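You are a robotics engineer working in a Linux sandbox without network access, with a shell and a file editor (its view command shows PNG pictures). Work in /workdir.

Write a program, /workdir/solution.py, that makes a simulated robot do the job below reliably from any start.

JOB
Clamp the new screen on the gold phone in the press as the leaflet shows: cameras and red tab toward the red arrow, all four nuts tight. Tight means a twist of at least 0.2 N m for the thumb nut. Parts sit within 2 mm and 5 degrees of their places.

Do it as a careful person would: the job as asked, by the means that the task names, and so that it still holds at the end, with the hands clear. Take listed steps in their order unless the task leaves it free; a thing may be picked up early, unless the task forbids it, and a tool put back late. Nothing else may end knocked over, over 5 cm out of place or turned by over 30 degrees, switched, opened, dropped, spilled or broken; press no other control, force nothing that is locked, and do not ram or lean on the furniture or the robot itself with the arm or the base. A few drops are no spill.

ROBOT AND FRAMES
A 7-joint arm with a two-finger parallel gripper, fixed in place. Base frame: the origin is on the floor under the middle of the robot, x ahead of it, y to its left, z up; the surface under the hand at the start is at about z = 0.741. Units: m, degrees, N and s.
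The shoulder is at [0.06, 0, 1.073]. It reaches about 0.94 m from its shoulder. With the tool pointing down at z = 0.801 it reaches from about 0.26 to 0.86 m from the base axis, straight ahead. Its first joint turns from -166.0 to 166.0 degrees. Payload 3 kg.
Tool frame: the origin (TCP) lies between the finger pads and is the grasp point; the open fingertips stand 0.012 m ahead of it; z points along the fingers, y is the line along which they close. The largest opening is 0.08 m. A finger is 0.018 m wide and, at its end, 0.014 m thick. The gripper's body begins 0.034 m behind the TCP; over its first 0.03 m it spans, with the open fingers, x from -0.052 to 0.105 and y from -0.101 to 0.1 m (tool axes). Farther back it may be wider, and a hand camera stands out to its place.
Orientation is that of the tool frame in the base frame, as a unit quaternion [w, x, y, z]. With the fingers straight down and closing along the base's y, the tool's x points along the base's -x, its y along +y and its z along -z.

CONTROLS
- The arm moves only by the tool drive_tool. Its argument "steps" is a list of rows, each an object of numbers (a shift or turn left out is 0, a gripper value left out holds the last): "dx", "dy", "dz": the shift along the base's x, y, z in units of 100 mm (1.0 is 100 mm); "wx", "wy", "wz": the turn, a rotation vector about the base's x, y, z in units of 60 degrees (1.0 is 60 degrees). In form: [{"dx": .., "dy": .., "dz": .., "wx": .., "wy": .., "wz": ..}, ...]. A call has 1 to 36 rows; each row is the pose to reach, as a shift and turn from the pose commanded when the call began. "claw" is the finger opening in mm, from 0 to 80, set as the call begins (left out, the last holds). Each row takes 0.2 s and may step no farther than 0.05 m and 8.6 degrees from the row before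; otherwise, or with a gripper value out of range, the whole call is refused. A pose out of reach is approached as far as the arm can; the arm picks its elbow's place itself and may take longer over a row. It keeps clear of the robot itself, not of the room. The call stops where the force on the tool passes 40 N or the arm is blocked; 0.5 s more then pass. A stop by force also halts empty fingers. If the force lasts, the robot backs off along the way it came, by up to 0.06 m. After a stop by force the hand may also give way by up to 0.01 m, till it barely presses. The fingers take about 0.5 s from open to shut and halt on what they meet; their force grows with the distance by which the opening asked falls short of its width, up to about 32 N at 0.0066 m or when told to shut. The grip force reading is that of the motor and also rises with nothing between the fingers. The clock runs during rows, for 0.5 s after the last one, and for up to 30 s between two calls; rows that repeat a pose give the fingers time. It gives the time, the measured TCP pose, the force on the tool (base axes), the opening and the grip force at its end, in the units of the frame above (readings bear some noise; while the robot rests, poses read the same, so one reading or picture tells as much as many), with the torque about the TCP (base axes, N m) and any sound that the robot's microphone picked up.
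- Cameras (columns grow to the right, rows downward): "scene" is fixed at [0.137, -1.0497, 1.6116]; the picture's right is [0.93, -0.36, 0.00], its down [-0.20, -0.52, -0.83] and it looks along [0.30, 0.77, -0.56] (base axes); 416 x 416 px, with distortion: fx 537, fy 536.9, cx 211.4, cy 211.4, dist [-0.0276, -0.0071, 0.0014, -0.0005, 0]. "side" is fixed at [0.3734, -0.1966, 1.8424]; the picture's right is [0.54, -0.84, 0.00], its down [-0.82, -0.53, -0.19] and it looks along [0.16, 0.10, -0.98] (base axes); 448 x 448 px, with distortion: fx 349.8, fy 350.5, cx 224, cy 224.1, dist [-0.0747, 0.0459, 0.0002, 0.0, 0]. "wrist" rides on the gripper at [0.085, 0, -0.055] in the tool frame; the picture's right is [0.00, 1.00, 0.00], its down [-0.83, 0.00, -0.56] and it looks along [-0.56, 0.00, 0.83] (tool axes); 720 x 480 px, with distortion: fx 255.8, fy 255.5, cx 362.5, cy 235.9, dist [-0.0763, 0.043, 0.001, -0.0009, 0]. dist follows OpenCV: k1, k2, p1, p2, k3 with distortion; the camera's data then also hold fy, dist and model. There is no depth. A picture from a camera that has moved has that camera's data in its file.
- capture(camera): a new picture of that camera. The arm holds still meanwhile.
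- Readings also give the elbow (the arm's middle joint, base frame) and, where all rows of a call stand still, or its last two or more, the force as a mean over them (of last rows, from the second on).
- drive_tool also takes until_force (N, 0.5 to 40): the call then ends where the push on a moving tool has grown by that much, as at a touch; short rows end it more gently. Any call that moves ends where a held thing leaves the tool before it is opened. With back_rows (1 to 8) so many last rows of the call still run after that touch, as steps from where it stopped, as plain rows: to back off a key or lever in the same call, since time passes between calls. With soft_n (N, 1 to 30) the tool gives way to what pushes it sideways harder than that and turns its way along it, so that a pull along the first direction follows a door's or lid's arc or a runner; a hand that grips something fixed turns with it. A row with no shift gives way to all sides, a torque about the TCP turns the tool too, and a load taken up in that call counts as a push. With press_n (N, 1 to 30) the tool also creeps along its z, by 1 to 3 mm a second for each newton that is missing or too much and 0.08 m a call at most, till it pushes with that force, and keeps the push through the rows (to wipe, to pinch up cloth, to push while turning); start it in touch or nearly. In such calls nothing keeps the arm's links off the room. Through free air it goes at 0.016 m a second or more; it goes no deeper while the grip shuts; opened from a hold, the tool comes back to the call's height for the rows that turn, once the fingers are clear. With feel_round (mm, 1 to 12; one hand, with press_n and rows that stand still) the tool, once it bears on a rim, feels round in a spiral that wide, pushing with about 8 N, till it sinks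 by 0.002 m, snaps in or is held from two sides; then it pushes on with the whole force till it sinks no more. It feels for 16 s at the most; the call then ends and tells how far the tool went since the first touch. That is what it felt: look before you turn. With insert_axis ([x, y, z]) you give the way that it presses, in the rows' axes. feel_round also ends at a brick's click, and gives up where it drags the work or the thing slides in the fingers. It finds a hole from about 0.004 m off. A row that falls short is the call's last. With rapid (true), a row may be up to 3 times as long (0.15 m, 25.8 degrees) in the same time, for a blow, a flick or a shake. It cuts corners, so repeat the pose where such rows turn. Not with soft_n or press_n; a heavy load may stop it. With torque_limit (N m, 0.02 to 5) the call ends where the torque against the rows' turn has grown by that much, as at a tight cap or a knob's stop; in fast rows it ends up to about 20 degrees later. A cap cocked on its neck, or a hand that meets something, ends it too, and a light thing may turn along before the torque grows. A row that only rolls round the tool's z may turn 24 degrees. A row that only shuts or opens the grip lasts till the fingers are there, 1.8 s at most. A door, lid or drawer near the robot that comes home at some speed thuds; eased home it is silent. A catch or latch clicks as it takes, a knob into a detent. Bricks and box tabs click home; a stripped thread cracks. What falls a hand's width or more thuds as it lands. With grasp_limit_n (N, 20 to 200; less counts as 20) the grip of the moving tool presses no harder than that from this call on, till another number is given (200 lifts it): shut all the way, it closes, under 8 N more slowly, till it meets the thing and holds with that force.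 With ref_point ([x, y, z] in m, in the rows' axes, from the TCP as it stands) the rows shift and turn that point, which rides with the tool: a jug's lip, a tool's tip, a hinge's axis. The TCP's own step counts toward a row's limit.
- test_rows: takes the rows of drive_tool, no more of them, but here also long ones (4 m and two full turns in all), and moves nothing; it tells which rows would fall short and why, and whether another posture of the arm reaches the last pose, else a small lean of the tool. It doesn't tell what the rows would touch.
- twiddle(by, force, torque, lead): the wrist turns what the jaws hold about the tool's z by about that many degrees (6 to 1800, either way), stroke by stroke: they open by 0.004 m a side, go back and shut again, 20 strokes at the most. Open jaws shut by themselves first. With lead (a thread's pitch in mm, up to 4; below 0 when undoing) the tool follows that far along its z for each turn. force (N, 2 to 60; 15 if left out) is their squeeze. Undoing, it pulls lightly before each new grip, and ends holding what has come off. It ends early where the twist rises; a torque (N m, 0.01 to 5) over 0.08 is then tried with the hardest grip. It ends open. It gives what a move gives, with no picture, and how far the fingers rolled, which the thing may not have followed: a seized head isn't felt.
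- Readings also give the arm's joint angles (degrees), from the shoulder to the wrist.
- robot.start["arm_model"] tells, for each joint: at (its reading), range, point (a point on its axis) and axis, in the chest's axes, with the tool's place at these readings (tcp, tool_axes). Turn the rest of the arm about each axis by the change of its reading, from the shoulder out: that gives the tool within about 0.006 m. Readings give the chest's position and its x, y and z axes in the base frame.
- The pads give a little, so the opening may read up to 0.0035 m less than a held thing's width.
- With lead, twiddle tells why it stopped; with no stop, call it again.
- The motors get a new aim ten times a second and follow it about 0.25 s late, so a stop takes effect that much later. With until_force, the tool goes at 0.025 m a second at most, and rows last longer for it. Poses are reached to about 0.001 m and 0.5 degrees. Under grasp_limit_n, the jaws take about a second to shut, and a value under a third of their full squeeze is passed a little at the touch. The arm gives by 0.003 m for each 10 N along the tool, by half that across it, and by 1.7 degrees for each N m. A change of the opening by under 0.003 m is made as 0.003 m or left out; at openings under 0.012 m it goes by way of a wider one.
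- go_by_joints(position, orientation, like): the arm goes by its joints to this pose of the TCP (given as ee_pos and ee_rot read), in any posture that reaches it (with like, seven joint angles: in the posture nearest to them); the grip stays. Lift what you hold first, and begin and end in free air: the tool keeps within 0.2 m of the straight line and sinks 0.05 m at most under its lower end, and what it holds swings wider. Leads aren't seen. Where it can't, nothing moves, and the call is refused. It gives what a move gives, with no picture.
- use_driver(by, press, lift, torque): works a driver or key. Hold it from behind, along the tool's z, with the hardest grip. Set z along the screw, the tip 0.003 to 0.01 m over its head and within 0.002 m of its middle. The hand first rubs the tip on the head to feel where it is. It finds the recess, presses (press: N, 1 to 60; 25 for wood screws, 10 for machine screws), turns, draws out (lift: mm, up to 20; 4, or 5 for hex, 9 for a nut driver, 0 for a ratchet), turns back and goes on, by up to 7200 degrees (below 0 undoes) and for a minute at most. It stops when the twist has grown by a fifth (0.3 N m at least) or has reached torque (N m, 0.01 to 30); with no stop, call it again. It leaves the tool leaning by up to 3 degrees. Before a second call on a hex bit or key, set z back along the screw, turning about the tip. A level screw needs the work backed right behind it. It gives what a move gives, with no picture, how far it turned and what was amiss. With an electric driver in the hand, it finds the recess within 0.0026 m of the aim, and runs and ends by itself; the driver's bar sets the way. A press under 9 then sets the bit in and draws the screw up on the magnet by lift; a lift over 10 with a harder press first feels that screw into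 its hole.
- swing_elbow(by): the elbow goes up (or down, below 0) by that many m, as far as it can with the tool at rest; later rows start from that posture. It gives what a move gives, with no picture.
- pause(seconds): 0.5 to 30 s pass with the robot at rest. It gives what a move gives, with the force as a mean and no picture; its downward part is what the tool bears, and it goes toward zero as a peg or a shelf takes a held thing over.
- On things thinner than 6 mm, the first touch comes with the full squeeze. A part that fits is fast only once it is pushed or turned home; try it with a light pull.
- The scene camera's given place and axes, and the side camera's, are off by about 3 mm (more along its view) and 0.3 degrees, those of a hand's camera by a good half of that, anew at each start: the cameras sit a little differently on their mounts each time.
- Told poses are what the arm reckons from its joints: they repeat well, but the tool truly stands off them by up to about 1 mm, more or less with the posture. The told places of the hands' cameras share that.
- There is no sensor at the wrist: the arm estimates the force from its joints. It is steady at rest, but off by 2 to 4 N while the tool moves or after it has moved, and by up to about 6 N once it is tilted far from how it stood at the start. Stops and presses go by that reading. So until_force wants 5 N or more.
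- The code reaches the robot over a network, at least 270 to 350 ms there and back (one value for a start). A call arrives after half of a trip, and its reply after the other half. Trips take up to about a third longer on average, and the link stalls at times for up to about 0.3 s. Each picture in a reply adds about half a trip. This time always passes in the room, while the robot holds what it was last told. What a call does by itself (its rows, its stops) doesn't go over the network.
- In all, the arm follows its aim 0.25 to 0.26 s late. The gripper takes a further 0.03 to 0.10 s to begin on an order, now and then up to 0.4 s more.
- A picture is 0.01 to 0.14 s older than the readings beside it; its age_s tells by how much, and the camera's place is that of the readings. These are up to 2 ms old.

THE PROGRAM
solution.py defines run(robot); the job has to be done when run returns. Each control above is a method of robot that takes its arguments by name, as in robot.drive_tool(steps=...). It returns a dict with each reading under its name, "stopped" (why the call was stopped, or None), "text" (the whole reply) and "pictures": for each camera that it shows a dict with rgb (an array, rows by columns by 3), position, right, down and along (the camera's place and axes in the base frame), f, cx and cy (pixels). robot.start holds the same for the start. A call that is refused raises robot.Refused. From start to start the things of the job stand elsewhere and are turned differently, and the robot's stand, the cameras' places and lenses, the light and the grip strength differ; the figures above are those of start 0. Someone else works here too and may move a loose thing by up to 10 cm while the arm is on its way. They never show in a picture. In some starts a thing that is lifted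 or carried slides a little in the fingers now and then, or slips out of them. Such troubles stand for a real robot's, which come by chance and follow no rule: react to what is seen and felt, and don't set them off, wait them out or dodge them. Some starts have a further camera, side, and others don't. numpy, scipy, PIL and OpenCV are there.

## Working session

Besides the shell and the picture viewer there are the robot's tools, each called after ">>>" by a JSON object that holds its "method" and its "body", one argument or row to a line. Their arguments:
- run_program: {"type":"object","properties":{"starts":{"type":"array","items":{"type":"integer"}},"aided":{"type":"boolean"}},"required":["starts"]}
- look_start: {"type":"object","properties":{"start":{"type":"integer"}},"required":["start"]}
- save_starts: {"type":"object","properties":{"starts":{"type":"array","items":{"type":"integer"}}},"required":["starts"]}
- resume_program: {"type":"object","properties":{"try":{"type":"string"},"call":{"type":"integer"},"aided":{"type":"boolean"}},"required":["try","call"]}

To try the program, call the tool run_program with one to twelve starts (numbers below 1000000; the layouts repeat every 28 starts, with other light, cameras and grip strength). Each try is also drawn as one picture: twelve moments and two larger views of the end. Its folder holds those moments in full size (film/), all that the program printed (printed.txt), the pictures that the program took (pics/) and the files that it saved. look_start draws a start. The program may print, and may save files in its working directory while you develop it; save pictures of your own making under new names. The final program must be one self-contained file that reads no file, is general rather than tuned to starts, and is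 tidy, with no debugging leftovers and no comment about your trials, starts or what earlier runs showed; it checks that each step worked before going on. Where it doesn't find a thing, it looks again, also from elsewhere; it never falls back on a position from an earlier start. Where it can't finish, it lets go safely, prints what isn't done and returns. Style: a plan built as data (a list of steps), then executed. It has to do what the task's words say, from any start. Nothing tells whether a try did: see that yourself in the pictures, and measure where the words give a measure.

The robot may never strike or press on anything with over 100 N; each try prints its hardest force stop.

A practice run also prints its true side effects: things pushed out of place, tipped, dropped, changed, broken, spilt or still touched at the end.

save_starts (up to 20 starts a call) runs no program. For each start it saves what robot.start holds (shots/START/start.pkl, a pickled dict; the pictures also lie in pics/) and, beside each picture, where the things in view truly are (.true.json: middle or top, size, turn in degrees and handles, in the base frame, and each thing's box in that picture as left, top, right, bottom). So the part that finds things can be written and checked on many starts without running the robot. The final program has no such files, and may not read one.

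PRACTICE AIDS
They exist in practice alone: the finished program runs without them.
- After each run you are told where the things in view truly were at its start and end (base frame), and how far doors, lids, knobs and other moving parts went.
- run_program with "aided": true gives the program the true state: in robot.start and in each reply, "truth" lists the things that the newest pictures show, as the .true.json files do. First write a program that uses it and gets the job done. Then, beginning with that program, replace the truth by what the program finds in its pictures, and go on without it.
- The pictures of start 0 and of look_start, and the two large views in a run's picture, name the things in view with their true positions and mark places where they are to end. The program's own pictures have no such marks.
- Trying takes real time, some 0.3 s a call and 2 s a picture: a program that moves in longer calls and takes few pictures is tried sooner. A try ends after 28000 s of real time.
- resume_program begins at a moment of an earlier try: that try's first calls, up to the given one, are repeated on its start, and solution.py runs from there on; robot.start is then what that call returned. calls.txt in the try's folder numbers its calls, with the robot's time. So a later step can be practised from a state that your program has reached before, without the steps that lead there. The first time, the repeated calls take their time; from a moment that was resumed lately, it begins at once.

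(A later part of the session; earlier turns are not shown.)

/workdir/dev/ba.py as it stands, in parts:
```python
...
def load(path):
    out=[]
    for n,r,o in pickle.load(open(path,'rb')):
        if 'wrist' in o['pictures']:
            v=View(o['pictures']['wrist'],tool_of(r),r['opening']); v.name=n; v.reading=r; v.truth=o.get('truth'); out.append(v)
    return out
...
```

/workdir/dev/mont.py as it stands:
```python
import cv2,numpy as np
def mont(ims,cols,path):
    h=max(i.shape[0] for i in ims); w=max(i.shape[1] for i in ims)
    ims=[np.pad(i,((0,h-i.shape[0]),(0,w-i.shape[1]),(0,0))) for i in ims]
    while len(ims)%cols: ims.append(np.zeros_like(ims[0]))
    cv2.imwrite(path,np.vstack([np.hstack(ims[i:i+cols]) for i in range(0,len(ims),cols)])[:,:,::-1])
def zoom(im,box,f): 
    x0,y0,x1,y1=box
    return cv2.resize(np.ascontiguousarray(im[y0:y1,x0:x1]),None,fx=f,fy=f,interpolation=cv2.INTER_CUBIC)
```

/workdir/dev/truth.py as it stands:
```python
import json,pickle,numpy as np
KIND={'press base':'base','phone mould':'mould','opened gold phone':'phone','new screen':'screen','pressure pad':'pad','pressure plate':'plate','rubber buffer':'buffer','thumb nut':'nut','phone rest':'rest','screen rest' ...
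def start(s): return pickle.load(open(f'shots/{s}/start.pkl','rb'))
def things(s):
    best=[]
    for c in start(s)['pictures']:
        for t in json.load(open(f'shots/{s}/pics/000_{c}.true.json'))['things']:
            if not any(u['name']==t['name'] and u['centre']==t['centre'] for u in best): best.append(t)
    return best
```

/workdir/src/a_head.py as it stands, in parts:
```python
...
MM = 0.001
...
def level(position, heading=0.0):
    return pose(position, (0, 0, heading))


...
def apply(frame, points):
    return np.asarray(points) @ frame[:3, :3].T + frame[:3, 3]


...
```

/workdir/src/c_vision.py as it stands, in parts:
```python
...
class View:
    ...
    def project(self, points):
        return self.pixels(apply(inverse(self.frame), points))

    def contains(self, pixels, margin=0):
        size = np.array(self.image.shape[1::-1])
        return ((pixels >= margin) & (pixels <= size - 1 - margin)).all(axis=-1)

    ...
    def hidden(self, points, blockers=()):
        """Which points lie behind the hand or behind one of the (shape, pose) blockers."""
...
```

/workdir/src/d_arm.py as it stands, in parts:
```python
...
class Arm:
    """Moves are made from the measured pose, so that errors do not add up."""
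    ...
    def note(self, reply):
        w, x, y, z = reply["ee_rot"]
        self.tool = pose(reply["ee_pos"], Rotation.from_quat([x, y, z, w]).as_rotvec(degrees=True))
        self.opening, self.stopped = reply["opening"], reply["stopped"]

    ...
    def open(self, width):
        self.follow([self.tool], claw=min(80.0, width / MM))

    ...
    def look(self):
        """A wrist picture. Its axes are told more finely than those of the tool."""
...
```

View /workdir/view/a.png

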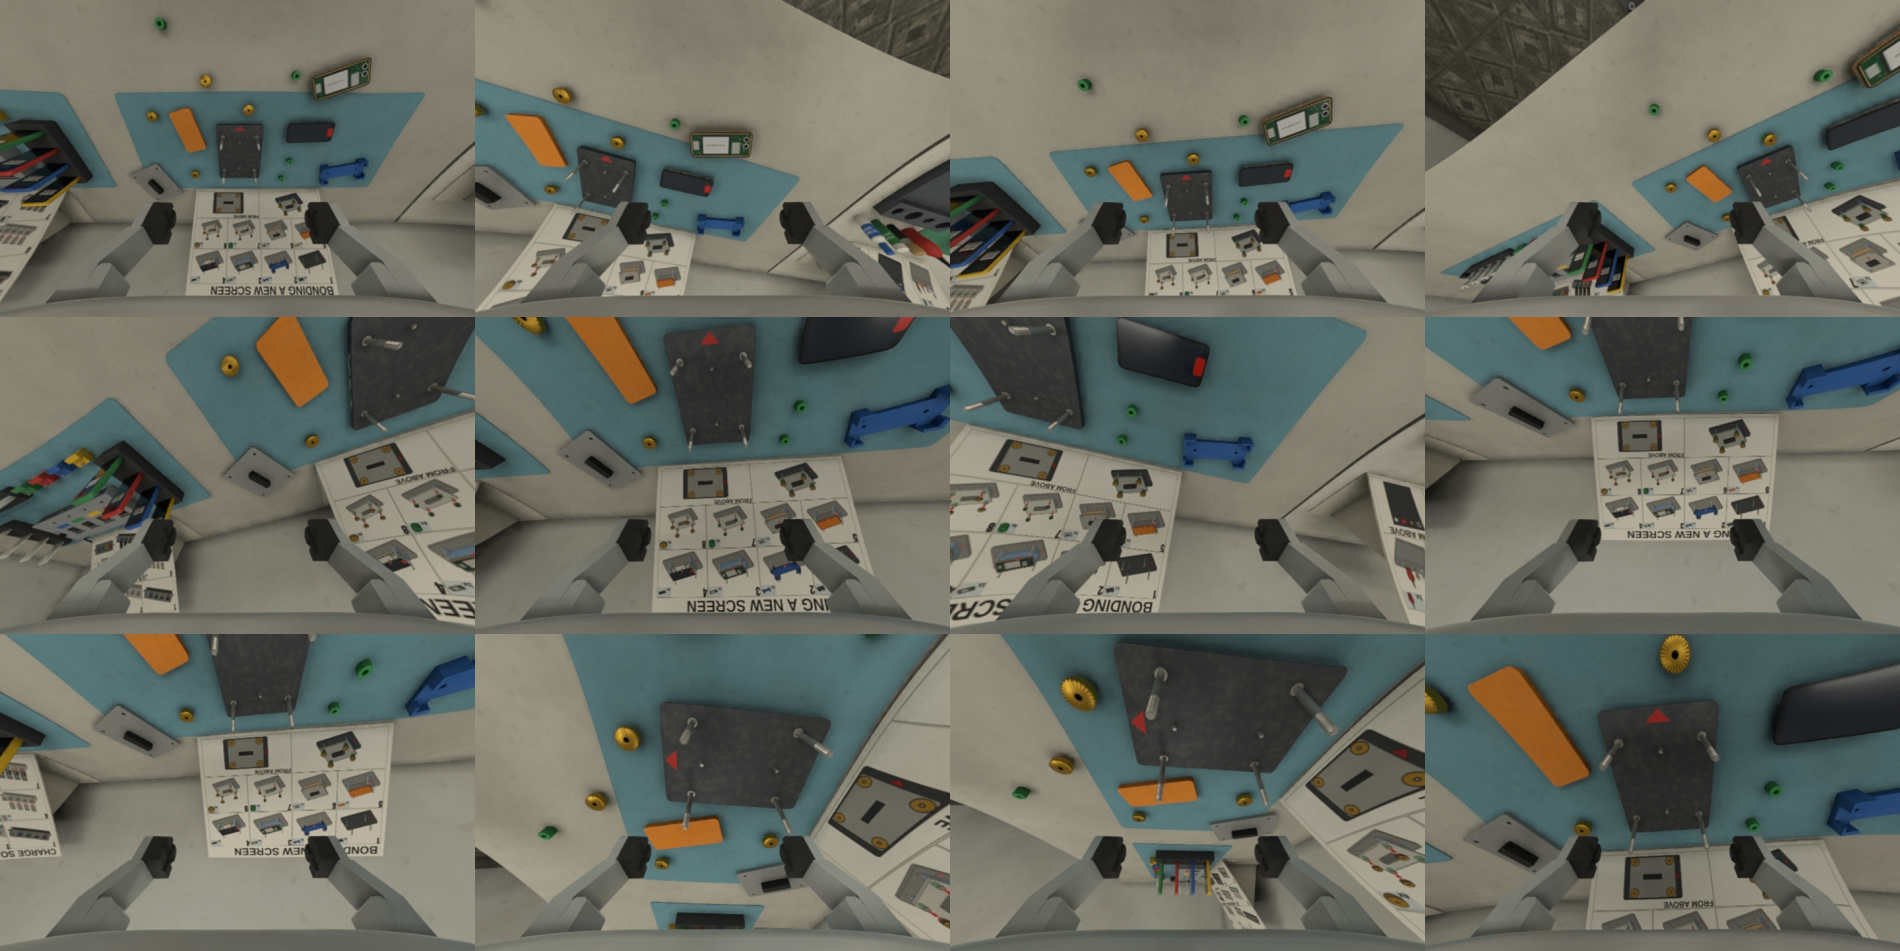

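>>> {"method": "run_program", "body": {
  "starts": [34,38,40,41,44,45,47,50,53,54],
  "aided": true
}}

```text
start 34: the program ran to its end; ended at 41 s after 27 calls; force stops 0; side effects: none; picture: runs/011_start34/film.png
truly, at the start (base frame, m): press base middle [0.588, 0.566, 0.78], turned -46.0 degrees; phone mould middle [0.442, 0.707, 0.755], turned 135.0 degrees; opened gold phone middle [0.283, 0.595, 0.76], turned -42.0 degrees; new screen middle [0.31, 0.686, 0.757], turned -39.0 degrees; pressure pad middle [0.552, 0.326, 0.747], turned -45.0 degrees; pressure plate middle [0.73, 0.402, 0.755], turned -39.0 degrees; rubber buffer middle [0.503, 0.481, 0.75], turned 30.0 degrees; rubber buffer middle [0.301, 0.489, 0.748], turned -96.0 degrees; rubber buffer middle [0.365, 0.548, 0.75], turned -57.0 degrees; rubber buffer middle [0.224, 0.526, 0.748], turned 22.0 degrees; thumb nut middle [0.34, 0.383, 0.747], turned 74.0 degrees; thumb nut middle [0.439, 0.56, 0.749], turned 130.0 degrees; thumb nut middle [0.597, 0.181, 0.747], turned -147.0 degrees; thumb nut middle [0.5, 0.287, 0.747], turned 168.0 degrees
truly, at the end (base frame, m): press base middle [0.588, 0.566, 0.78], turned -46.0 degrees; phone mould middle [0.442, 0.707, 0.755], turned 135.0 degrees; opened gold phone middle [0.283, 0.595, 0.76], turned -42.0 degrees; new screen middle [0.31, 0.686, 0.757], turned -39.0 degrees; pressure pad middle [0.552, 0.326, 0.747], turned -45.0 degrees; pressure plate middle [0.73, 0.402, 0.755], turned -39.0 degrees; rubber buffer middle [0.503, 0.481, 0.75], turned 30.0 degrees; rubber buffer middle [0.301, 0.489, 0.748], turned -96.0 degrees; rubber buffer middle [0.365, 0.548, 0.75], turned -57.0 degrees; rubber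 buffer middle [0.224, 0.526, 0.748], turned 22.0 degrees; thumb nut middle [0.34, 0.383, 0.747], turned 74.0 degrees; thumb nut middle [0.439, 0.56, 0.749], turned 130.0 degrees; thumb nut middle [0.597, 0.181, 0.747], turned -147.0 degrees; thumb nut middle [0.5, 0.287, 0.747], turned 168.0 degrees; leaflet middle [0.661, 0.748, 0.873], turned -46.0 degrees; phone rest middle [0.283, 0.595, 0.749], turned -42.0 degrees
39.9 []

start 38: the program ran to its end; ended at 40 s after 27 calls; force stops 0; side effects: none; picture: runs/011_start38/film.png
truly, at the start (base frame, m): press base middle [0.723, 0.165, 0.78], turned -90.0 degrees; phone mould middle [0.766, 0.423, 0.755], turned 97.0 degrees; opened gold phone middle [0.58, 0.388, 0.76], turned -87.0 degrees; new screen middle [0.676, 0.375, 0.757], turned -93.0 degrees; pressure pad middle [0.686, -0.207, 0.747], turned 154.0 degrees; pressure plate middle [0.738, -0.041, 0.755], turned -20.0 degrees; rubber buffer middle [0.452, 0.326, 0.748], turned -92.0 degrees; rubber buffer middle [0.81, 0.286, 0.75], turned 86.0 degrees; rubber buffer middle [0.743, 0.291, 0.75], turned -170.0 degrees; rubber buffer middle [0.382, -0.07, 0.748], turned 85.0 degrees; thumb nut middle [0.443, 0.104, 0.747], turned 22.0 degrees; thumb nut middle [0.534, 0.273, 0.749], turned -132.0 degrees; thumb nut middle [0.873, -0.069, 0.747], turned -158.0 degrees; thumb nut middle [0.541, 0.014, 0.749], turned 149.0 degrees; phone rest middle [0.58, 0.388, 0.749], turned -87.0 degrees; screen rest middle [0.676, 0.375, 0.749], turned -93.0 degrees
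truly, at the end (base frame, m): press base middle [0.723, 0.165, 0.78], turned -90.0 degrees; phone mould middle [0.766, 0.423, 0.755], turned 97.0 degrees; opened gold phone middle [0.58, 0.388, 0.76], turned -87.0 degrees; new screen middle [0.676, 0.375, 0.757], turned -93.0 degrees; pressure pad middle [0.686, -0.207, 0.747], turned 154.0 degrees; pressure plate middle [0.738, -0.041, 0.755], turned -20.0 degrees; rubber buffer middle [0.452, 0.326, 0.748], turned -92.0 degrees; rubber buffer middle [0.81, 0.286, 0.75], turned 86.0 degrees; rubber buffer middle [0.743, 0.291, 0.75], turned -170.0 degrees; rubber buffer middle [0.382, -0.07, 0.748], turned 85.0 degrees; thumb nut middle [0.443, 0.104, 0.747], turned 22.0 degrees; thumb nut middle [0.534, 0.273, 0.749], turned -132.0 degrees; thumb nut middle [0.873, -0.069, 0.747], turned -158.0 degrees; thumb nut middle [0.541, 0.014, 0.749], turned 149.0 degrees; leaflet middle [0.948, 0.192, 0.873], turned -89.0 degrees; screen rest middle [0.676, 0.375, 0.749], turned -93.0 degrees
38.9 [{'name': 'leaflet', 'centre': [0.948, 0.192, 0.873], 'size': [0.42, 0.193, 0.265], 'yaw': -89.0, 'tilt': 0, 'foot_top_z': [0.74, 1.005]}]

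start 40: the program ran to its end; ended at 39 s after 27 calls; force stops 0; side effects: none; picture: runs/011_start40/film.png
truly, at the start (base frame, m): press base middle [0.504, 0.556, 0.78], turned -6.0 degrees; phone mould middle [0.368, 0.795, 0.755], turned -31.0 degrees; opened gold phone middle [0.24, 0.613, 0.76], turned -30.0 degrees; new screen middle [0.27, 0.737, 0.757], turned -43.0 degrees; pressure pad middle [0.636, 0.351, 0.747], turned -52.0 degrees; pressure plate middle [0.82, 0.464, 0.755], turned -168.0 degrees; rubber buffer middle [0.362, 0.648, 0.75], turned 164.0 degrees; rubber buffer middle [0.426, 0.312, 0.748], turned 146.0 degrees; rubber buffer middle [0.416, 0.676, 0.75], turned 163.0 degrees; rubber buffer middle [0.384, 0.336, 0.748], turned -38.0 degrees; thumb nut middle [0.334, 0.503, 0.749], turned -44.0 degrees; thumb nut middle [0.513, 0.32, 0.749], turned -74.0 degrees; thumb nut middle [0.379, 0.411, 0.747], turned -130.0 degrees; thumb nut middle [0.764, 0.288, 0.747], turned -145.0 degrees; phone rest middle [0.24, 0.613, 0.749], turned -30.0 degrees
truly, at the end (base frame, m): press base middle [0.504, 0.556, 0.78], turned -6.0 degrees; phone mould middle [0.368, 0.795, 0.755], turned -31.0 degrees; opened gold phone middle [0.24, 0.613, 0.76], turned -30.0 degrees; new screen middle [0.27, 0.737, 0.757], turned -43.0 degrees; pressure pad middle [0.636, 0.351, 0.747], turned -52.0 degrees; pressure plate middle [0.82, 0.464, 0.755], turned -168.0 degrees; rubber buffer middle [0.362, 0.648, 0.75], turned 164.0 degrees; rubber buffer middle [0.426, 0.312, 0.748], turned 146.0 degrees; rubber buffer middle [0.416, 0.676, 0.75], turned 163.0 degrees; rubber buffer middle [0.384, 0.336, 0.748], turned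 -38.0 degrees; thumb nut middle [0.334, 0.503, 0.749], turned -44.0 degrees; thumb nut middle [0.513, 0.32, 0.749], turned -74.0 degrees; thumb nut middle [0.379, 0.411, 0.747], turned -130.0 degrees; thumb nut middle [0.764, 0.288, 0.747], turned -145.0 degrees; leaflet middle [0.64, 0.777, 0.873], turned -45.0 degrees; phone rest middle [0.24, 0.613, 0.749], turned -30.0 degrees
38.3 [{'name': 'leaflet', 'centre': [0.64, 0.777, 0.873], 'size': [0.42, 0.193, 0.265], 'yaw': -45.0, 'tilt': 0, 'foot_top_z': [0.74, 1.005]}]

start 41: the program ran to its end; ended at 40 s after 27 calls; force stops 0; side effects: none; picture: runs/011_start41/film.png
truly, at the start (base frame, m): press base middle [0.691, 0.085, 0.78], turned 173.0 degrees; phone mould middle [0.743, 0.267, 0.755], turned -89.0 degrees; opened gold phone middle [0.562, 0.284, 0.76], turned -94.0 degrees; new screen middle [0.662, 0.262, 0.757], turned -89.0 degrees; pressure pad middle [0.582, -0.243, 0.747], turned 105.0 degrees; pressure plate middle [0.756, -0.265, 0.755], turned 78.0 degrees; rubber buffer middle [0.445, 0.147, 0.748], turned -119.0 degrees; rubber buffer middle [0.751, -0.051, 0.75], turned -97.0 degrees; rubber buffer middle [0.575, 0.186, 0.75], turned -27.0 degrees; rubber buffer middle [0.463, 0.014, 0.748], turned -11.0 degrees; thumb nut middle [0.475, 0.102, 0.747], turned -170.0 degrees; thumb nut middle [0.661, -0.095, 0.749], turned 8.0 degrees; thumb nut middle [0.592, -0.043, 0.749], turned -37.0 degrees; thumb nut middle [0.594, -0.107, 0.749], turned 25.0 degrees; phone rest middle [0.562, 0.284, 0.749], turned -94.0 degrees; screen rest middle [0.662, 0.262, 0.749], turned -89.0 degrees
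truly, at the end (base frame, m): press base middle [0.691, 0.085, 0.78], turned 173.0 degrees; phone mould middle [0.743, 0.267, 0.755], turned -89.0 degrees; opened gold phone middle [0.562, 0.284, 0.76], turned -94.0 degrees; new screen middle [0.662, 0.262, 0.757], turned -89.0 degrees; pressure pad middle [0.582, -0.243, 0.747], turned 105.0 degrees; pressure plate middle [0.756, -0.265, 0.755], turned 78.0 degrees; rubber buffer middle [0.445, 0.147, 0.748], turned -119.0 degrees; rubber buffer middle [0.751, -0.051, 0.75], turned -97.0 degrees; rubber buffer middle [0.575, 0.186, 0.75], turned -27.0 degrees; rubber buffer middle [0.463, 0.014, 0.748], turned -11.0 degrees; thumb nut middle [0.475, 0.102, 0.747], turned -170.0 degrees; thumb nut middle [0.661, -0.095, 0.749], turned 8.0 degrees; thumb nut middle [0.592, -0.043, 0.749], turned -37.0 degrees; thumb nut middle [0.594, -0.107, 0.749], turned 25.0 degrees; screen rest middle [0.662, 0.262, 0.749], turned -89.0 degrees; phone rest middle [0.562, 0.284, 0.749], turned -94.0 degrees
39.3 []

start 44: the program ran to its end; ended at 40 s after 27 calls; force stops 0; side effects: none; picture: runs/011_start44/film.png
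truly, at the start (base frame, m): press base middle [0.596, 0.583, 0.78], turned -35.0 degrees; phone mould middle [0.47, 0.749, 0.755], turned -28.0 degrees; opened gold phone middle [0.295, 0.631, 0.76], turned -28.0 degrees; new screen middle [0.356, 0.711, 0.757], turned -39.0 degrees; pressure pad middle [0.648, 0.35, 0.747], turned -45.0 degrees; pressure plate middle [0.763, 0.455, 0.755], turned -36.0 degrees; rubber buffer middle [0.481, 0.531, 0.75], turned 180.0 degrees; rubber buffer middle [0.55, 0.319, 0.75], turned -42.0 degrees; rubber buffer middle [0.749, 0.31, 0.75], turned -70.0 degrees; rubber buffer middle [0.574, 0.457, 0.75], turned -40.0 degrees; thumb nut middle [0.458, 0.487, 0.749], turned -161.0 degrees; thumb nut middle [0.636, 0.27, 0.749], turned -108.0 degrees; thumb nut middle [0.713, 0.241, 0.749], turned -177.0 degrees; thumb nut middle [0.509, 0.276, 0.747], turned -125.0 degrees
truly, at the end (base frame, m): press base middle [0.596, 0.583, 0.78], turned -35.0 degrees; phone mould middle [0.47, 0.749, 0.755], turned -28.0 degrees; opened gold phone middle [0.295, 0.631, 0.76], turned -28.0 degrees; new screen middle [0.356, 0.711, 0.757], turned -39.0 degrees; pressure pad middle [0.648, 0.35, 0.747], turned -45.0 degrees; pressure plate middle [0.763, 0.455, 0.755], turned -36.0 degrees; rubber buffer middle [0.481, 0.531, 0.75], turned 180.0 degrees; rubber buffer middle [0.55, 0.319, 0.75], turned -42.0 degrees; rubber buffer middle [0.749, 0.31, 0.75], turned -70.0 degrees; rubber buffer middle [0.574, 0.457, 0.75], turned -40.0 degrees; thumb nut middle [0.458, 0.487, 0.749], turned -161.0 degrees; thumb nut middle [0.636, 0.27, 0.749], turned -108.0 degrees; thumb nut middle [0.713, 0.241, 0.749], turned -177.0 degrees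; thumb nut middle [0.509, 0.276, 0.747], turned -125.0 degrees; screen rest middle [0.356, 0.711, 0.749], turned -39.0 degrees; phone rest middle [0.295, 0.631, 0.749], turned -28.0 degrees
39.2 []

start 45: the program ran to its end; ended at 40 s after 27 calls; force stops 0; side effects: none; picture: runs/011_start45/film.png
truly, at the start (base frame, m): press base middle [0.539, -0.409, 0.78], turned 45.0 degrees; phone mould middle [0.845, -0.284, 0.755], turned -166.0 degrees; opened gold phone middle [0.511, -0.192, 0.759], turned -109.0 degrees; new screen middle [0.645, -0.246, 0.757], turned -140.0 degrees; pressure pad middle [0.357, -0.634, 0.747], turned 32.0 degrees; pressure plate middle [0.418, -0.768, 0.755], turned 38.0 degrees; rubber buffer middle [0.263, -0.432, 0.748], turned 2.0 degrees; rubber buffer middle [0.605, -0.151, 0.75], turned -135.0 degrees; rubber buffer middle [0.475, -0.305, 0.75], turned 8.0 degrees; rubber buffer middle [0.36, -0.532, 0.75], turned -99.0 degrees; thumb nut middle [0.323, -0.481, 0.749], turned 48.0 degrees; thumb nut middle [0.365, -0.401, 0.749], turned -64.0 degrees; thumb nut middle [0.448, -0.526, 0.749], turned 10.0 degrees; thumb nut middle [0.256, -0.507, 0.749], turned -4.0 degrees; green phone middle [0.053, -0.81, 0.81], turned -135.0 degrees; red phone middle [0.09, -0.846, 0.81], turned -135.0 degrees
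truly, at the end (base frame, m): press base middle [0.539, -0.409, 0.78], turned 45.0 degrees; phone mould middle [0.845, -0.284, 0.755], turned -166.0 degrees; opened gold phone middle [0.511, -0.192, 0.759], turned -109.0 degrees; new screen middle [0.645, -0.246, 0.757], turned -140.0 degrees; pressure pad middle [0.357, -0.634, 0.747], turned 32.0 degrees; pressure plate middle [0.418, -0.768, 0.755], turned 38.0 degrees; rubber buffer middle [0.263, -0.432, 0.748], turned 2.0 degrees; rubber buffer middle [0.605, -0.151, 0.75], turned -135.0 degrees; rubber buffer middle [0.475, -0.305, 0.75], turned 8.0 degrees; rubber buffer middle [0.36, -0.532, 0.75], turned -99.0 degrees; thumb nut middle [0.323, -0.481, 0.749], turned 48.0 degrees; thumb nut middle [0.365, -0.401, 0.749], turned -64.0 degrees; thumb nut middle [0.448, -0.526, 0.749], turned 10.0 degrees; thumb nut middle [0.256, -0.507, 0.749], turned -4.0 degrees; screen rest middle [0.645, -0.246, 0.749], turned -140.0 degrees; phone rest middle [0.511, -0.192, 0.748], turned -108.0 degrees
39.0 [{'name': 'leaflet', 'centre': [0.705, -0.617, 0.873], 'size': [0.42, 0.193, 0.265], 'yaw': -135.0, 'tilt': 0, 'foot_top_z': [0.74, 1.005]}]

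start 47: the program ran to its end; ended at 37 s after 27 calls; force stops 0; side effects: none; picture: runs/011_start47/film.png
truly, at the start (base frame, m): press base middle [0.649, 0.081, 0.78], turned -90.0 degrees; phone mould middle [0.738, 0.275, 0.755], turned -87.0 degrees; opened gold phone middle [0.487, 0.308, 0.76], turned -121.0 degrees; new screen middle [0.611, 0.277, 0.757], turned -79.0 degrees; pressure pad middle [0.593, -0.286, 0.747], turned 21.0 degrees; pressure plate middle [0.698, -0.144, 0.755], turned -84.0 degrees; rubber buffer middle [0.421, 0.206, 0.748], turned 14.0 degrees; rubber buffer middle [0.555, 0.024, 0.75], turned -174.0 degrees; rubber buffer middle [0.381, -0.02, 0.748], turned -147.0 degrees; rubber buffer middle [0.512, 0.096, 0.75], turned -100.0 degrees; thumb nut middle [0.49, -0.034, 0.749], turned 52.0 degrees; thumb nut middle [0.548, 0.166, 0.749], turned 173.0 degrees; thumb nut middle [0.406, -0.16, 0.747], turned 166.0 degrees; thumb nut middle [0.583, -0.057, 0.749], turned 68.0 degrees; screen rest middle [0.611, 0.277, 0.749], turned -79.0 degrees
truly, at the end (base frame, m): press base middle [0.649, 0.081, 0.78], turned -90.0 degrees; phone mould middle [0.738, 0.275, 0.755], turned -87.0 degrees; opened gold phone middle [0.487, 0.308, 0.76], turned -121.0 degrees; new screen middle [0.611, 0.277, 0.757], turned -79.0 degrees; pressure pad middle [0.593, -0.286, 0.747], turned 21.0 degrees; pressure plate middle [0.698, -0.144, 0.755], turned -84.0 degrees; rubber buffer middle [0.421, 0.206, 0.748], turned 14.0 degrees; rubber buffer middle [0.555, 0.024, 0.75], turned -174.0 degrees; rubber buffer middle [0.381, -0.02, 0.748], turned -147.0 degrees; rubber buffer middle [0.512, 0.096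, 0.75], turned -100.0 degrees; thumb nut middle [0.49, -0.034, 0.749], turned 52.0 degrees; thumb nut middle [0.548, 0.166, 0.749], turned 173.0 degrees; thumb nut middle [0.406, -0.16, 0.747], turned 166.0 degrees; thumb nut middle [0.583, -0.057, 0.749], turned 68.0 degrees; screen rest middle [0.611, 0.277, 0.749], turned -79.0 degrees; leaflet middle [0.892, 0.065, 0.873], turned -90.0 degrees
36.6 [{'name': 'leaflet', 'centre': [0.892, 0.065, 0.873], 'size': [0.42, 0.193, 0.265], 'yaw': -90.0, 'tilt': 0, 'foot_top_z': [0.74, 1.005]}]

start 50: the program ran to its end; ended at 38 s after 27 calls; force stops 0; side effects: none; picture: runs/011_start50/film.png
truly, at the start (base frame, m): press base middle [0.665, 0.109, 0.78], turned -163.0 degrees; phone mould middle [0.778, 0.422, 0.755], turned -76.0 degrees; opened gold phone middle [0.544, 0.293, 0.76], turned -68.0 degrees; new screen middle [0.671, 0.368, 0.757], turned -99.0 degrees; pressure pad middle [0.576, -0.081, 0.747], turned -118.0 degrees; pressure plate middle [0.754, -0.157, 0.755], turned 2.0 degrees; rubber buffer middle [0.815, 0.205, 0.75], turned -14.0 degrees; rubber buffer middle [0.567, 0.392, 0.75], turned -160.0 degrees; rubber buffer middle [0.467, 0.187, 0.748], turned -141.0 degrees; rubber buffer middle [0.812, 0.151, 0.75], turned 96.0 degrees; thumb nut middle [0.437, 0.021, 0.747], turned 15.0 degrees; thumb nut middle [0.675, 0.257, 0.749], turned -123.0 degrees; thumb nut middle [0.526, 0.176, 0.749], turned 54.0 degrees; thumb nut middle [0.813, 0.086, 0.749], turned 135.0 degrees; phone rest middle [0.544, 0.293, 0.749], turned -68.0 degrees
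truly, at the end (base frame, m): press base middle [0.665, 0.109, 0.78], turned -163.0 degrees; phone mould middle [0.778, 0.422, 0.755], turned -76.0 degrees; opened gold phone middle [0.544, 0.293, 0.76], turned -68.0 degrees; new screen middle [0.671, 0.368, 0.757], turned -99.0 degrees; pressure pad middle [0.576, -0.081, 0.747], turned -118.0 degrees; pressure plate middle [0.754, -0.157, 0.755], turned 2.0 degrees; rubber buffer middle [0.815, 0.205, 0.75], turned -14.0 degrees; rubber buffer middle [0.567, 0.392, 0.75], turned -160.0 degrees; rubber buffer middle [0.467, 0.187, 0.748], turned -141.0 degrees; rubber buffer middle [0.812, 0.151, 0.75], turned 96.0 degrees; thumb nut middle [0.437, 0.021, 0.747], turned 15.0 degrees; thumb nut middle [0.675, 0.257, 0.749], turned -123.0 degrees; thumb nut middle [0.526, 0.176, 0.749], turned 54.0 degrees; thumb nut middle [0.813, 0.086, 0.749], turned 135.0 degrees; phone rest middle [0.544, 0.293, 0.749], turned -68.0 degrees; screen rest middle [0.671, 0.368, 0.749], turned -99.0 degrees
37.5 [{'name': 'leaflet', 'centre': [0.95, 0.15, 0.873], 'size': [0.42, 0.193, 0.265], 'yaw': -91.0, 'tilt': 0, 'foot_top_z': [0.74, 1.005]}]

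start 53: the program ran to its end; ended at 38 s after 27 calls; force stops 0; side effects: none; picture: runs/011_start53/film.png
truly, at the start (base frame, m): press base middle [0.669, 0.136, 0.78], turned -103.0 degrees; phone mould middle [0.7, 0.398, 0.755], turned -87.0 degrees; opened gold phone middle [0.526, 0.375, 0.76], turned -99.0 degrees; new screen middle [0.613, 0.335, 0.757], turned -93.0 degrees; pressure pad middle [0.653, -0.084, 0.747], turned 95.0 degrees; pressure plate middle [0.83, -0.203, 0.754], turned -30.0 degrees; rubber buffer middle [0.514, 0.271, 0.75], turned 35.0 degrees; rubber buffer middle [0.456, 0.32, 0.748], turned -55.0 degrees; rubber buffer middle [0.371, 0.108, 0.748], turned -24.0 degrees; rubber buffer middle [0.587, -0.076, 0.75], turned 132.0 degrees; thumb nut middle [0.479, -0.065, 0.749], turned 106.0 degrees; thumb nut middle [0.55, -0.032, 0.749], turned -171.0 degrees; thumb nut middle [0.384, 0.034, 0.747], turned -138.0 degrees; thumb nut middle [0.528, 0.058, 0.749], turned 110.0 degrees
truly, at the end (base frame, m): press base middle [0.669, 0.136, 0.78], turned -103.0 degrees; phone mould middle [0.7, 0.398, 0.755], turned -87.0 degrees; opened gold phone middle [0.526, 0.375, 0.76], turned -99.0 degrees; new screen middle [0.613, 0.335, 0.757], turned -93.0 degrees; pressure pad middle [0.653, -0.084, 0.747], turned 95.0 degrees; pressure plate middle [0.83, -0.203, 0.754], turned -30.0 degrees; rubber buffer middle [0.514, 0.271, 0.75], turned 35.0 degrees; rubber buffer middle [0.456, 0.32, 0.748], turned -55.0 degrees; rubber buffer middle [0.371, 0.108, 0.748], turned -24.0 degrees; rubber buffer middle [0.587, -0.076, 0.75], turned 132.0 degrees; thumb nut middle [0.479, -0.065, 0.749],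 turned 106.0 degrees; thumb nut middle [0.55, -0.032, 0.749], turned -171.0 degrees; thumb nut middle [0.384, 0.034, 0.747], turned -138.0 degrees; thumb nut middle [0.528, 0.058, 0.749], turned 110.0 degrees; screen rest middle [0.613, 0.335, 0.749], turned -93.0 degrees; leaflet middle [0.892, 0.121, 0.873], turned -90.0 degrees
37.2 [{'name': 'leaflet', 'centre': [0.892, 0.121, 0.873], 'size': [0.42, 0.193, 0.265], 'yaw': -90.0, 'tilt': 0, 'foot_top_z': [0.74, 1.005]}]

start 54: the program ran to its end; ended at 38 s after 27 calls; force stops 0; side effects: none; picture: runs/011_start54/film.png
truly, at the start (base frame, m): press base middle [0.746, 0.198, 0.78], turned -82.0 degrees; phone mould middle [0.75, 0.562, 0.755], turned -89.0 degrees; opened gold phone middle [0.581, 0.474, 0.76], turned -90.0 degrees; new screen middle [0.663, 0.432, 0.757], turned -94.0 degrees; pressure pad middle [0.615, -0.159, 0.747], turned -13.0 degrees; pressure plate middle [0.753, 0.01, 0.755], turned -90.0 degrees; rubber buffer middle [0.634, 0.246, 0.75], turned -175.0 degrees; rubber buffer middle [0.64, 0.317, 0.75], turned 76.0 degrees; rubber buffer middle [0.555, -0.054, 0.75], turned 103.0 degrees; rubber buffer middle [0.428, 0.33, 0.748], turned 67.0 degrees; thumb nut middle [0.395, 0.034, 0.747], turned 159.0 degrees; thumb nut middle [0.473, 0.219, 0.747], turned -141.0 degrees; thumb nut middle [0.552, 0.079, 0.749], turned 113.0 degrees; thumb nut middle [0.572, 0.161, 0.749], turned -34.0 degrees
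truly, at the end (base frame, m): press base middle [0.746, 0.198, 0.78], turned -82.0 degrees; phone mould middle [0.75, 0.562, 0.755], turned -89.0 degrees; opened gold phone middle [0.581, 0.474, 0.76], turned -90.0 degrees; new screen middle [0.663, 0.432, 0.757], turned -94.0 degrees; pressure pad middle [0.615, -0.159, 0.747], turned -13.0 degrees; pressure plate middle [0.753, 0.01, 0.755], turned -90.0 degrees; rubber buffer middle [0.634, 0.246, 0.75], turned -175.0 degrees; rubber buffer middle [0.64, 0.317, 0.75], turned 76.0 degrees; rubber buffer middle [0.555, -0.054, 0.75], turned 103.0 degrees; rubber buffer middle [0.428, 0.33, 0.748], turned 67.0 degrees; thumb nut middle [0.395, 0.034, 0.747], turned 159.0 degrees; thumb nut middle [0.473, 0.219, 0.747], turned -141.0 degrees; thumb nut middle [0.552, 0.079, 0.749], turned 113.0 degrees; thumb nut middle [0.572, 0.161, 0.749], turned -34.0 degrees; leaflet middle [0.946, 0.272, 0.873], turned -91.0 degrees; screen rest middle [0.663, 0.432, 0.749], turned -94.0 degrees
36.9 [{'name': 'leaflet', 'centre': [0.946, 0.272, 0.873], 'size': [0.42, 0.193, 0.265], 'yaw': -91.0, 'tilt': 0, 'foot_top_z': [0.74, 1.005]}]
```

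```bash
cd /workdir && cat > dev/lib.py <<'E'
import sys,pickle,glob,time; sys.path.insert(0,'dev')
from mont import *
from truth import *
for f in sorted(glob.glob('src/*.py')): exec(compile(open(f).read(),f,'exec'))
LOGS={int(p.split('start')[1].split('/')[0]):p for p in sorted(glob.glob('runs/01[01]_start*/log.pkl'))}
class Replay:
    def __init__(s,st): s.start=st
    def capture(s,**k): return s.next
def views_of(path):
    st,L=pickle.load(open(path,'rb')); R=Replay(st); a=Arm(R); V=[]
    for n,r,o in L:
        a.note(r); R.next=o; v=a.look(); v.tag=n; v.reading=r; v.raw=o['pictures']['wrist']['position']; V.append(v)
    return a,V
def true_frames(s):
    return [(KIND[t['name']],level([*t['centre'][:2],t['foot_top_z'][0]],t['yaw'])) for t in things(s%28) if t['name'] in KIND]
E
cat > dev/t8.py <<'E'
exec(open('dev/lib.py').read())
P=dict(base=[(-79,0,15)],screen=[(-53,0,3)],mould=[(0,0,10),(20,10,10)],pad=[(0,0,10)],plate=[(0,0,26),(15,0,26)],buffer=[(6,0,16),(-6,0,16),(0,6,16)],nut=[(9,0,15),(-9,0,15),(0,9,15),(0,-9,15)],phone=[(10,23,8),(10,-23,8),(-30,-15,8),(41,0,8)])
P2=dict(plate=[(0,35,8),(50,0,8)],base=[(0,0,15),(0,75,0),(0,-75,0)])
S={}
for s,p in LOGS.items():
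    a,V=views_of(p)
    print(s,(np.std([v.raw-v.told[:3,3] for v in V[:1]],0)*1e3).round(2),end=' ')
    for v in V[:7]:
        h=cv2.cvtColor(cv2.GaussianBlur(v.image,(0,0),.8)/255,cv2.COLOR_RGB2HSV); med=np.median(h[...,2])
        for k,F in true_frames(s):
            for nm,pp in ((k,P.get(k)),(k+'2',P2.get(k))):
                if not pp: continue
                w=apply(F,np.array(pp)*MM); q=v.project(w); ok=v.contains(q,3)&~v.hidden(w)&(np.linalg.norm(w-v.frame[:3,3],axis=1)<.55)
                for x,y in q[ok].round().astype(int): S.setdefault(nm,[]).append([(h[y,x,0]+30)%360-30,h[y,x,1],h[y,x,2]/med])
print()
for k,x in S.items():
    x=np.array(x); print('%8s'%k,len(x),*[np.percentile(x[:,i],[1,5,25,50,75,95,99]).round(0 if i==0 else 2) for i in range(3)])
E
python3 dev/t8.py | tail -11
```

```text
37 [0. 0. 0.] 43 [0. 0. 0.] 34 [0. 0. 0.] 38 [0. 0. 0.] 40 [0. 0. 0.] 41 [0. 0. 0.] 44 [0. 0. 0.] 45 [0. 0. 0.] 47 [0. 0. 0.] 50 [0. 0. 0.] 53 [0. 0. 0.] 54 [0. 0. 0.] 
    base 55 [-4. -0.  1.  2.  3.  4.  4.] [0.19 0.5  0.67 0.72 0.74 0.76 0.76] [0.86 0.91 1.07 1.14 1.22 1.4  1.45]
   base2 184 [ 69. 156. 192. 199. 217. 237. 262.] [0.01 0.02 0.11 0.27 0.35 0.39 0.42] [0.39 0.42 0.45 0.72 0.88 0.99 1.04]
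   phone 200 [ 42.  52.  79. 134. 150. 182. 206.] [0.04 0.05 0.14 0.24 0.34 0.43 0.47] [0.35 0.39 0.45 0.51 0.63 0.98 1.14]
  screen 36 [-1.  1.  2.  2.  3.  4.  4.] [0.58 0.71 0.76 0.77 0.78 0.81 0.88] [1.15 1.17 1.22 1.26 1.35 1.45 1.46]
     pad 49 [28. 28. 29. 29. 30. 30. 31.] [0.72 0.72 0.74 0.75 0.77 0.79 0.8 ] [1.26 1.27 1.31 1.35 1.41 1.46 1.47]
  buffer 569 [101. 124. 133. 137. 143. 167. 180.] [0.15 0.26 0.43 0.5  0.53 0.63 0.71] [0.47 0.61 0.8  0.86 0.93 1.03 1.13]
     nut 776 [ 38.  39.  41.  42.  43.  53. 119.] [0.13 0.27 0.61 0.69 0.73 0.77 0.79] [0.68 0.72 0.8  0.9  1.09 1.37 1.58]
   plate 60 [-16.  18.  48. 205. 233. 267. 270.] [0.01 0.03 0.04 0.06 0.08 0.12 0.13] [0.24 0.25 0.27 0.28 0.3  0.58 0.64]
  plate2 62 [ -9.   7.  46. 186. 222. 263. 271.] [0.02 0.02 0.03 0.06 0.07 0.09 0.1 ] [0.27 0.75 0.86 0.89 0.92 0.98 1.05]
   mould 50 [214. 215. 216. 217. 218. 218. 219.] [0.63 0.64 0.66 0.68 0.69 0.72 0.73] [1.01 1.03 1.07 1.11 1.14 1.23 1.25]
```

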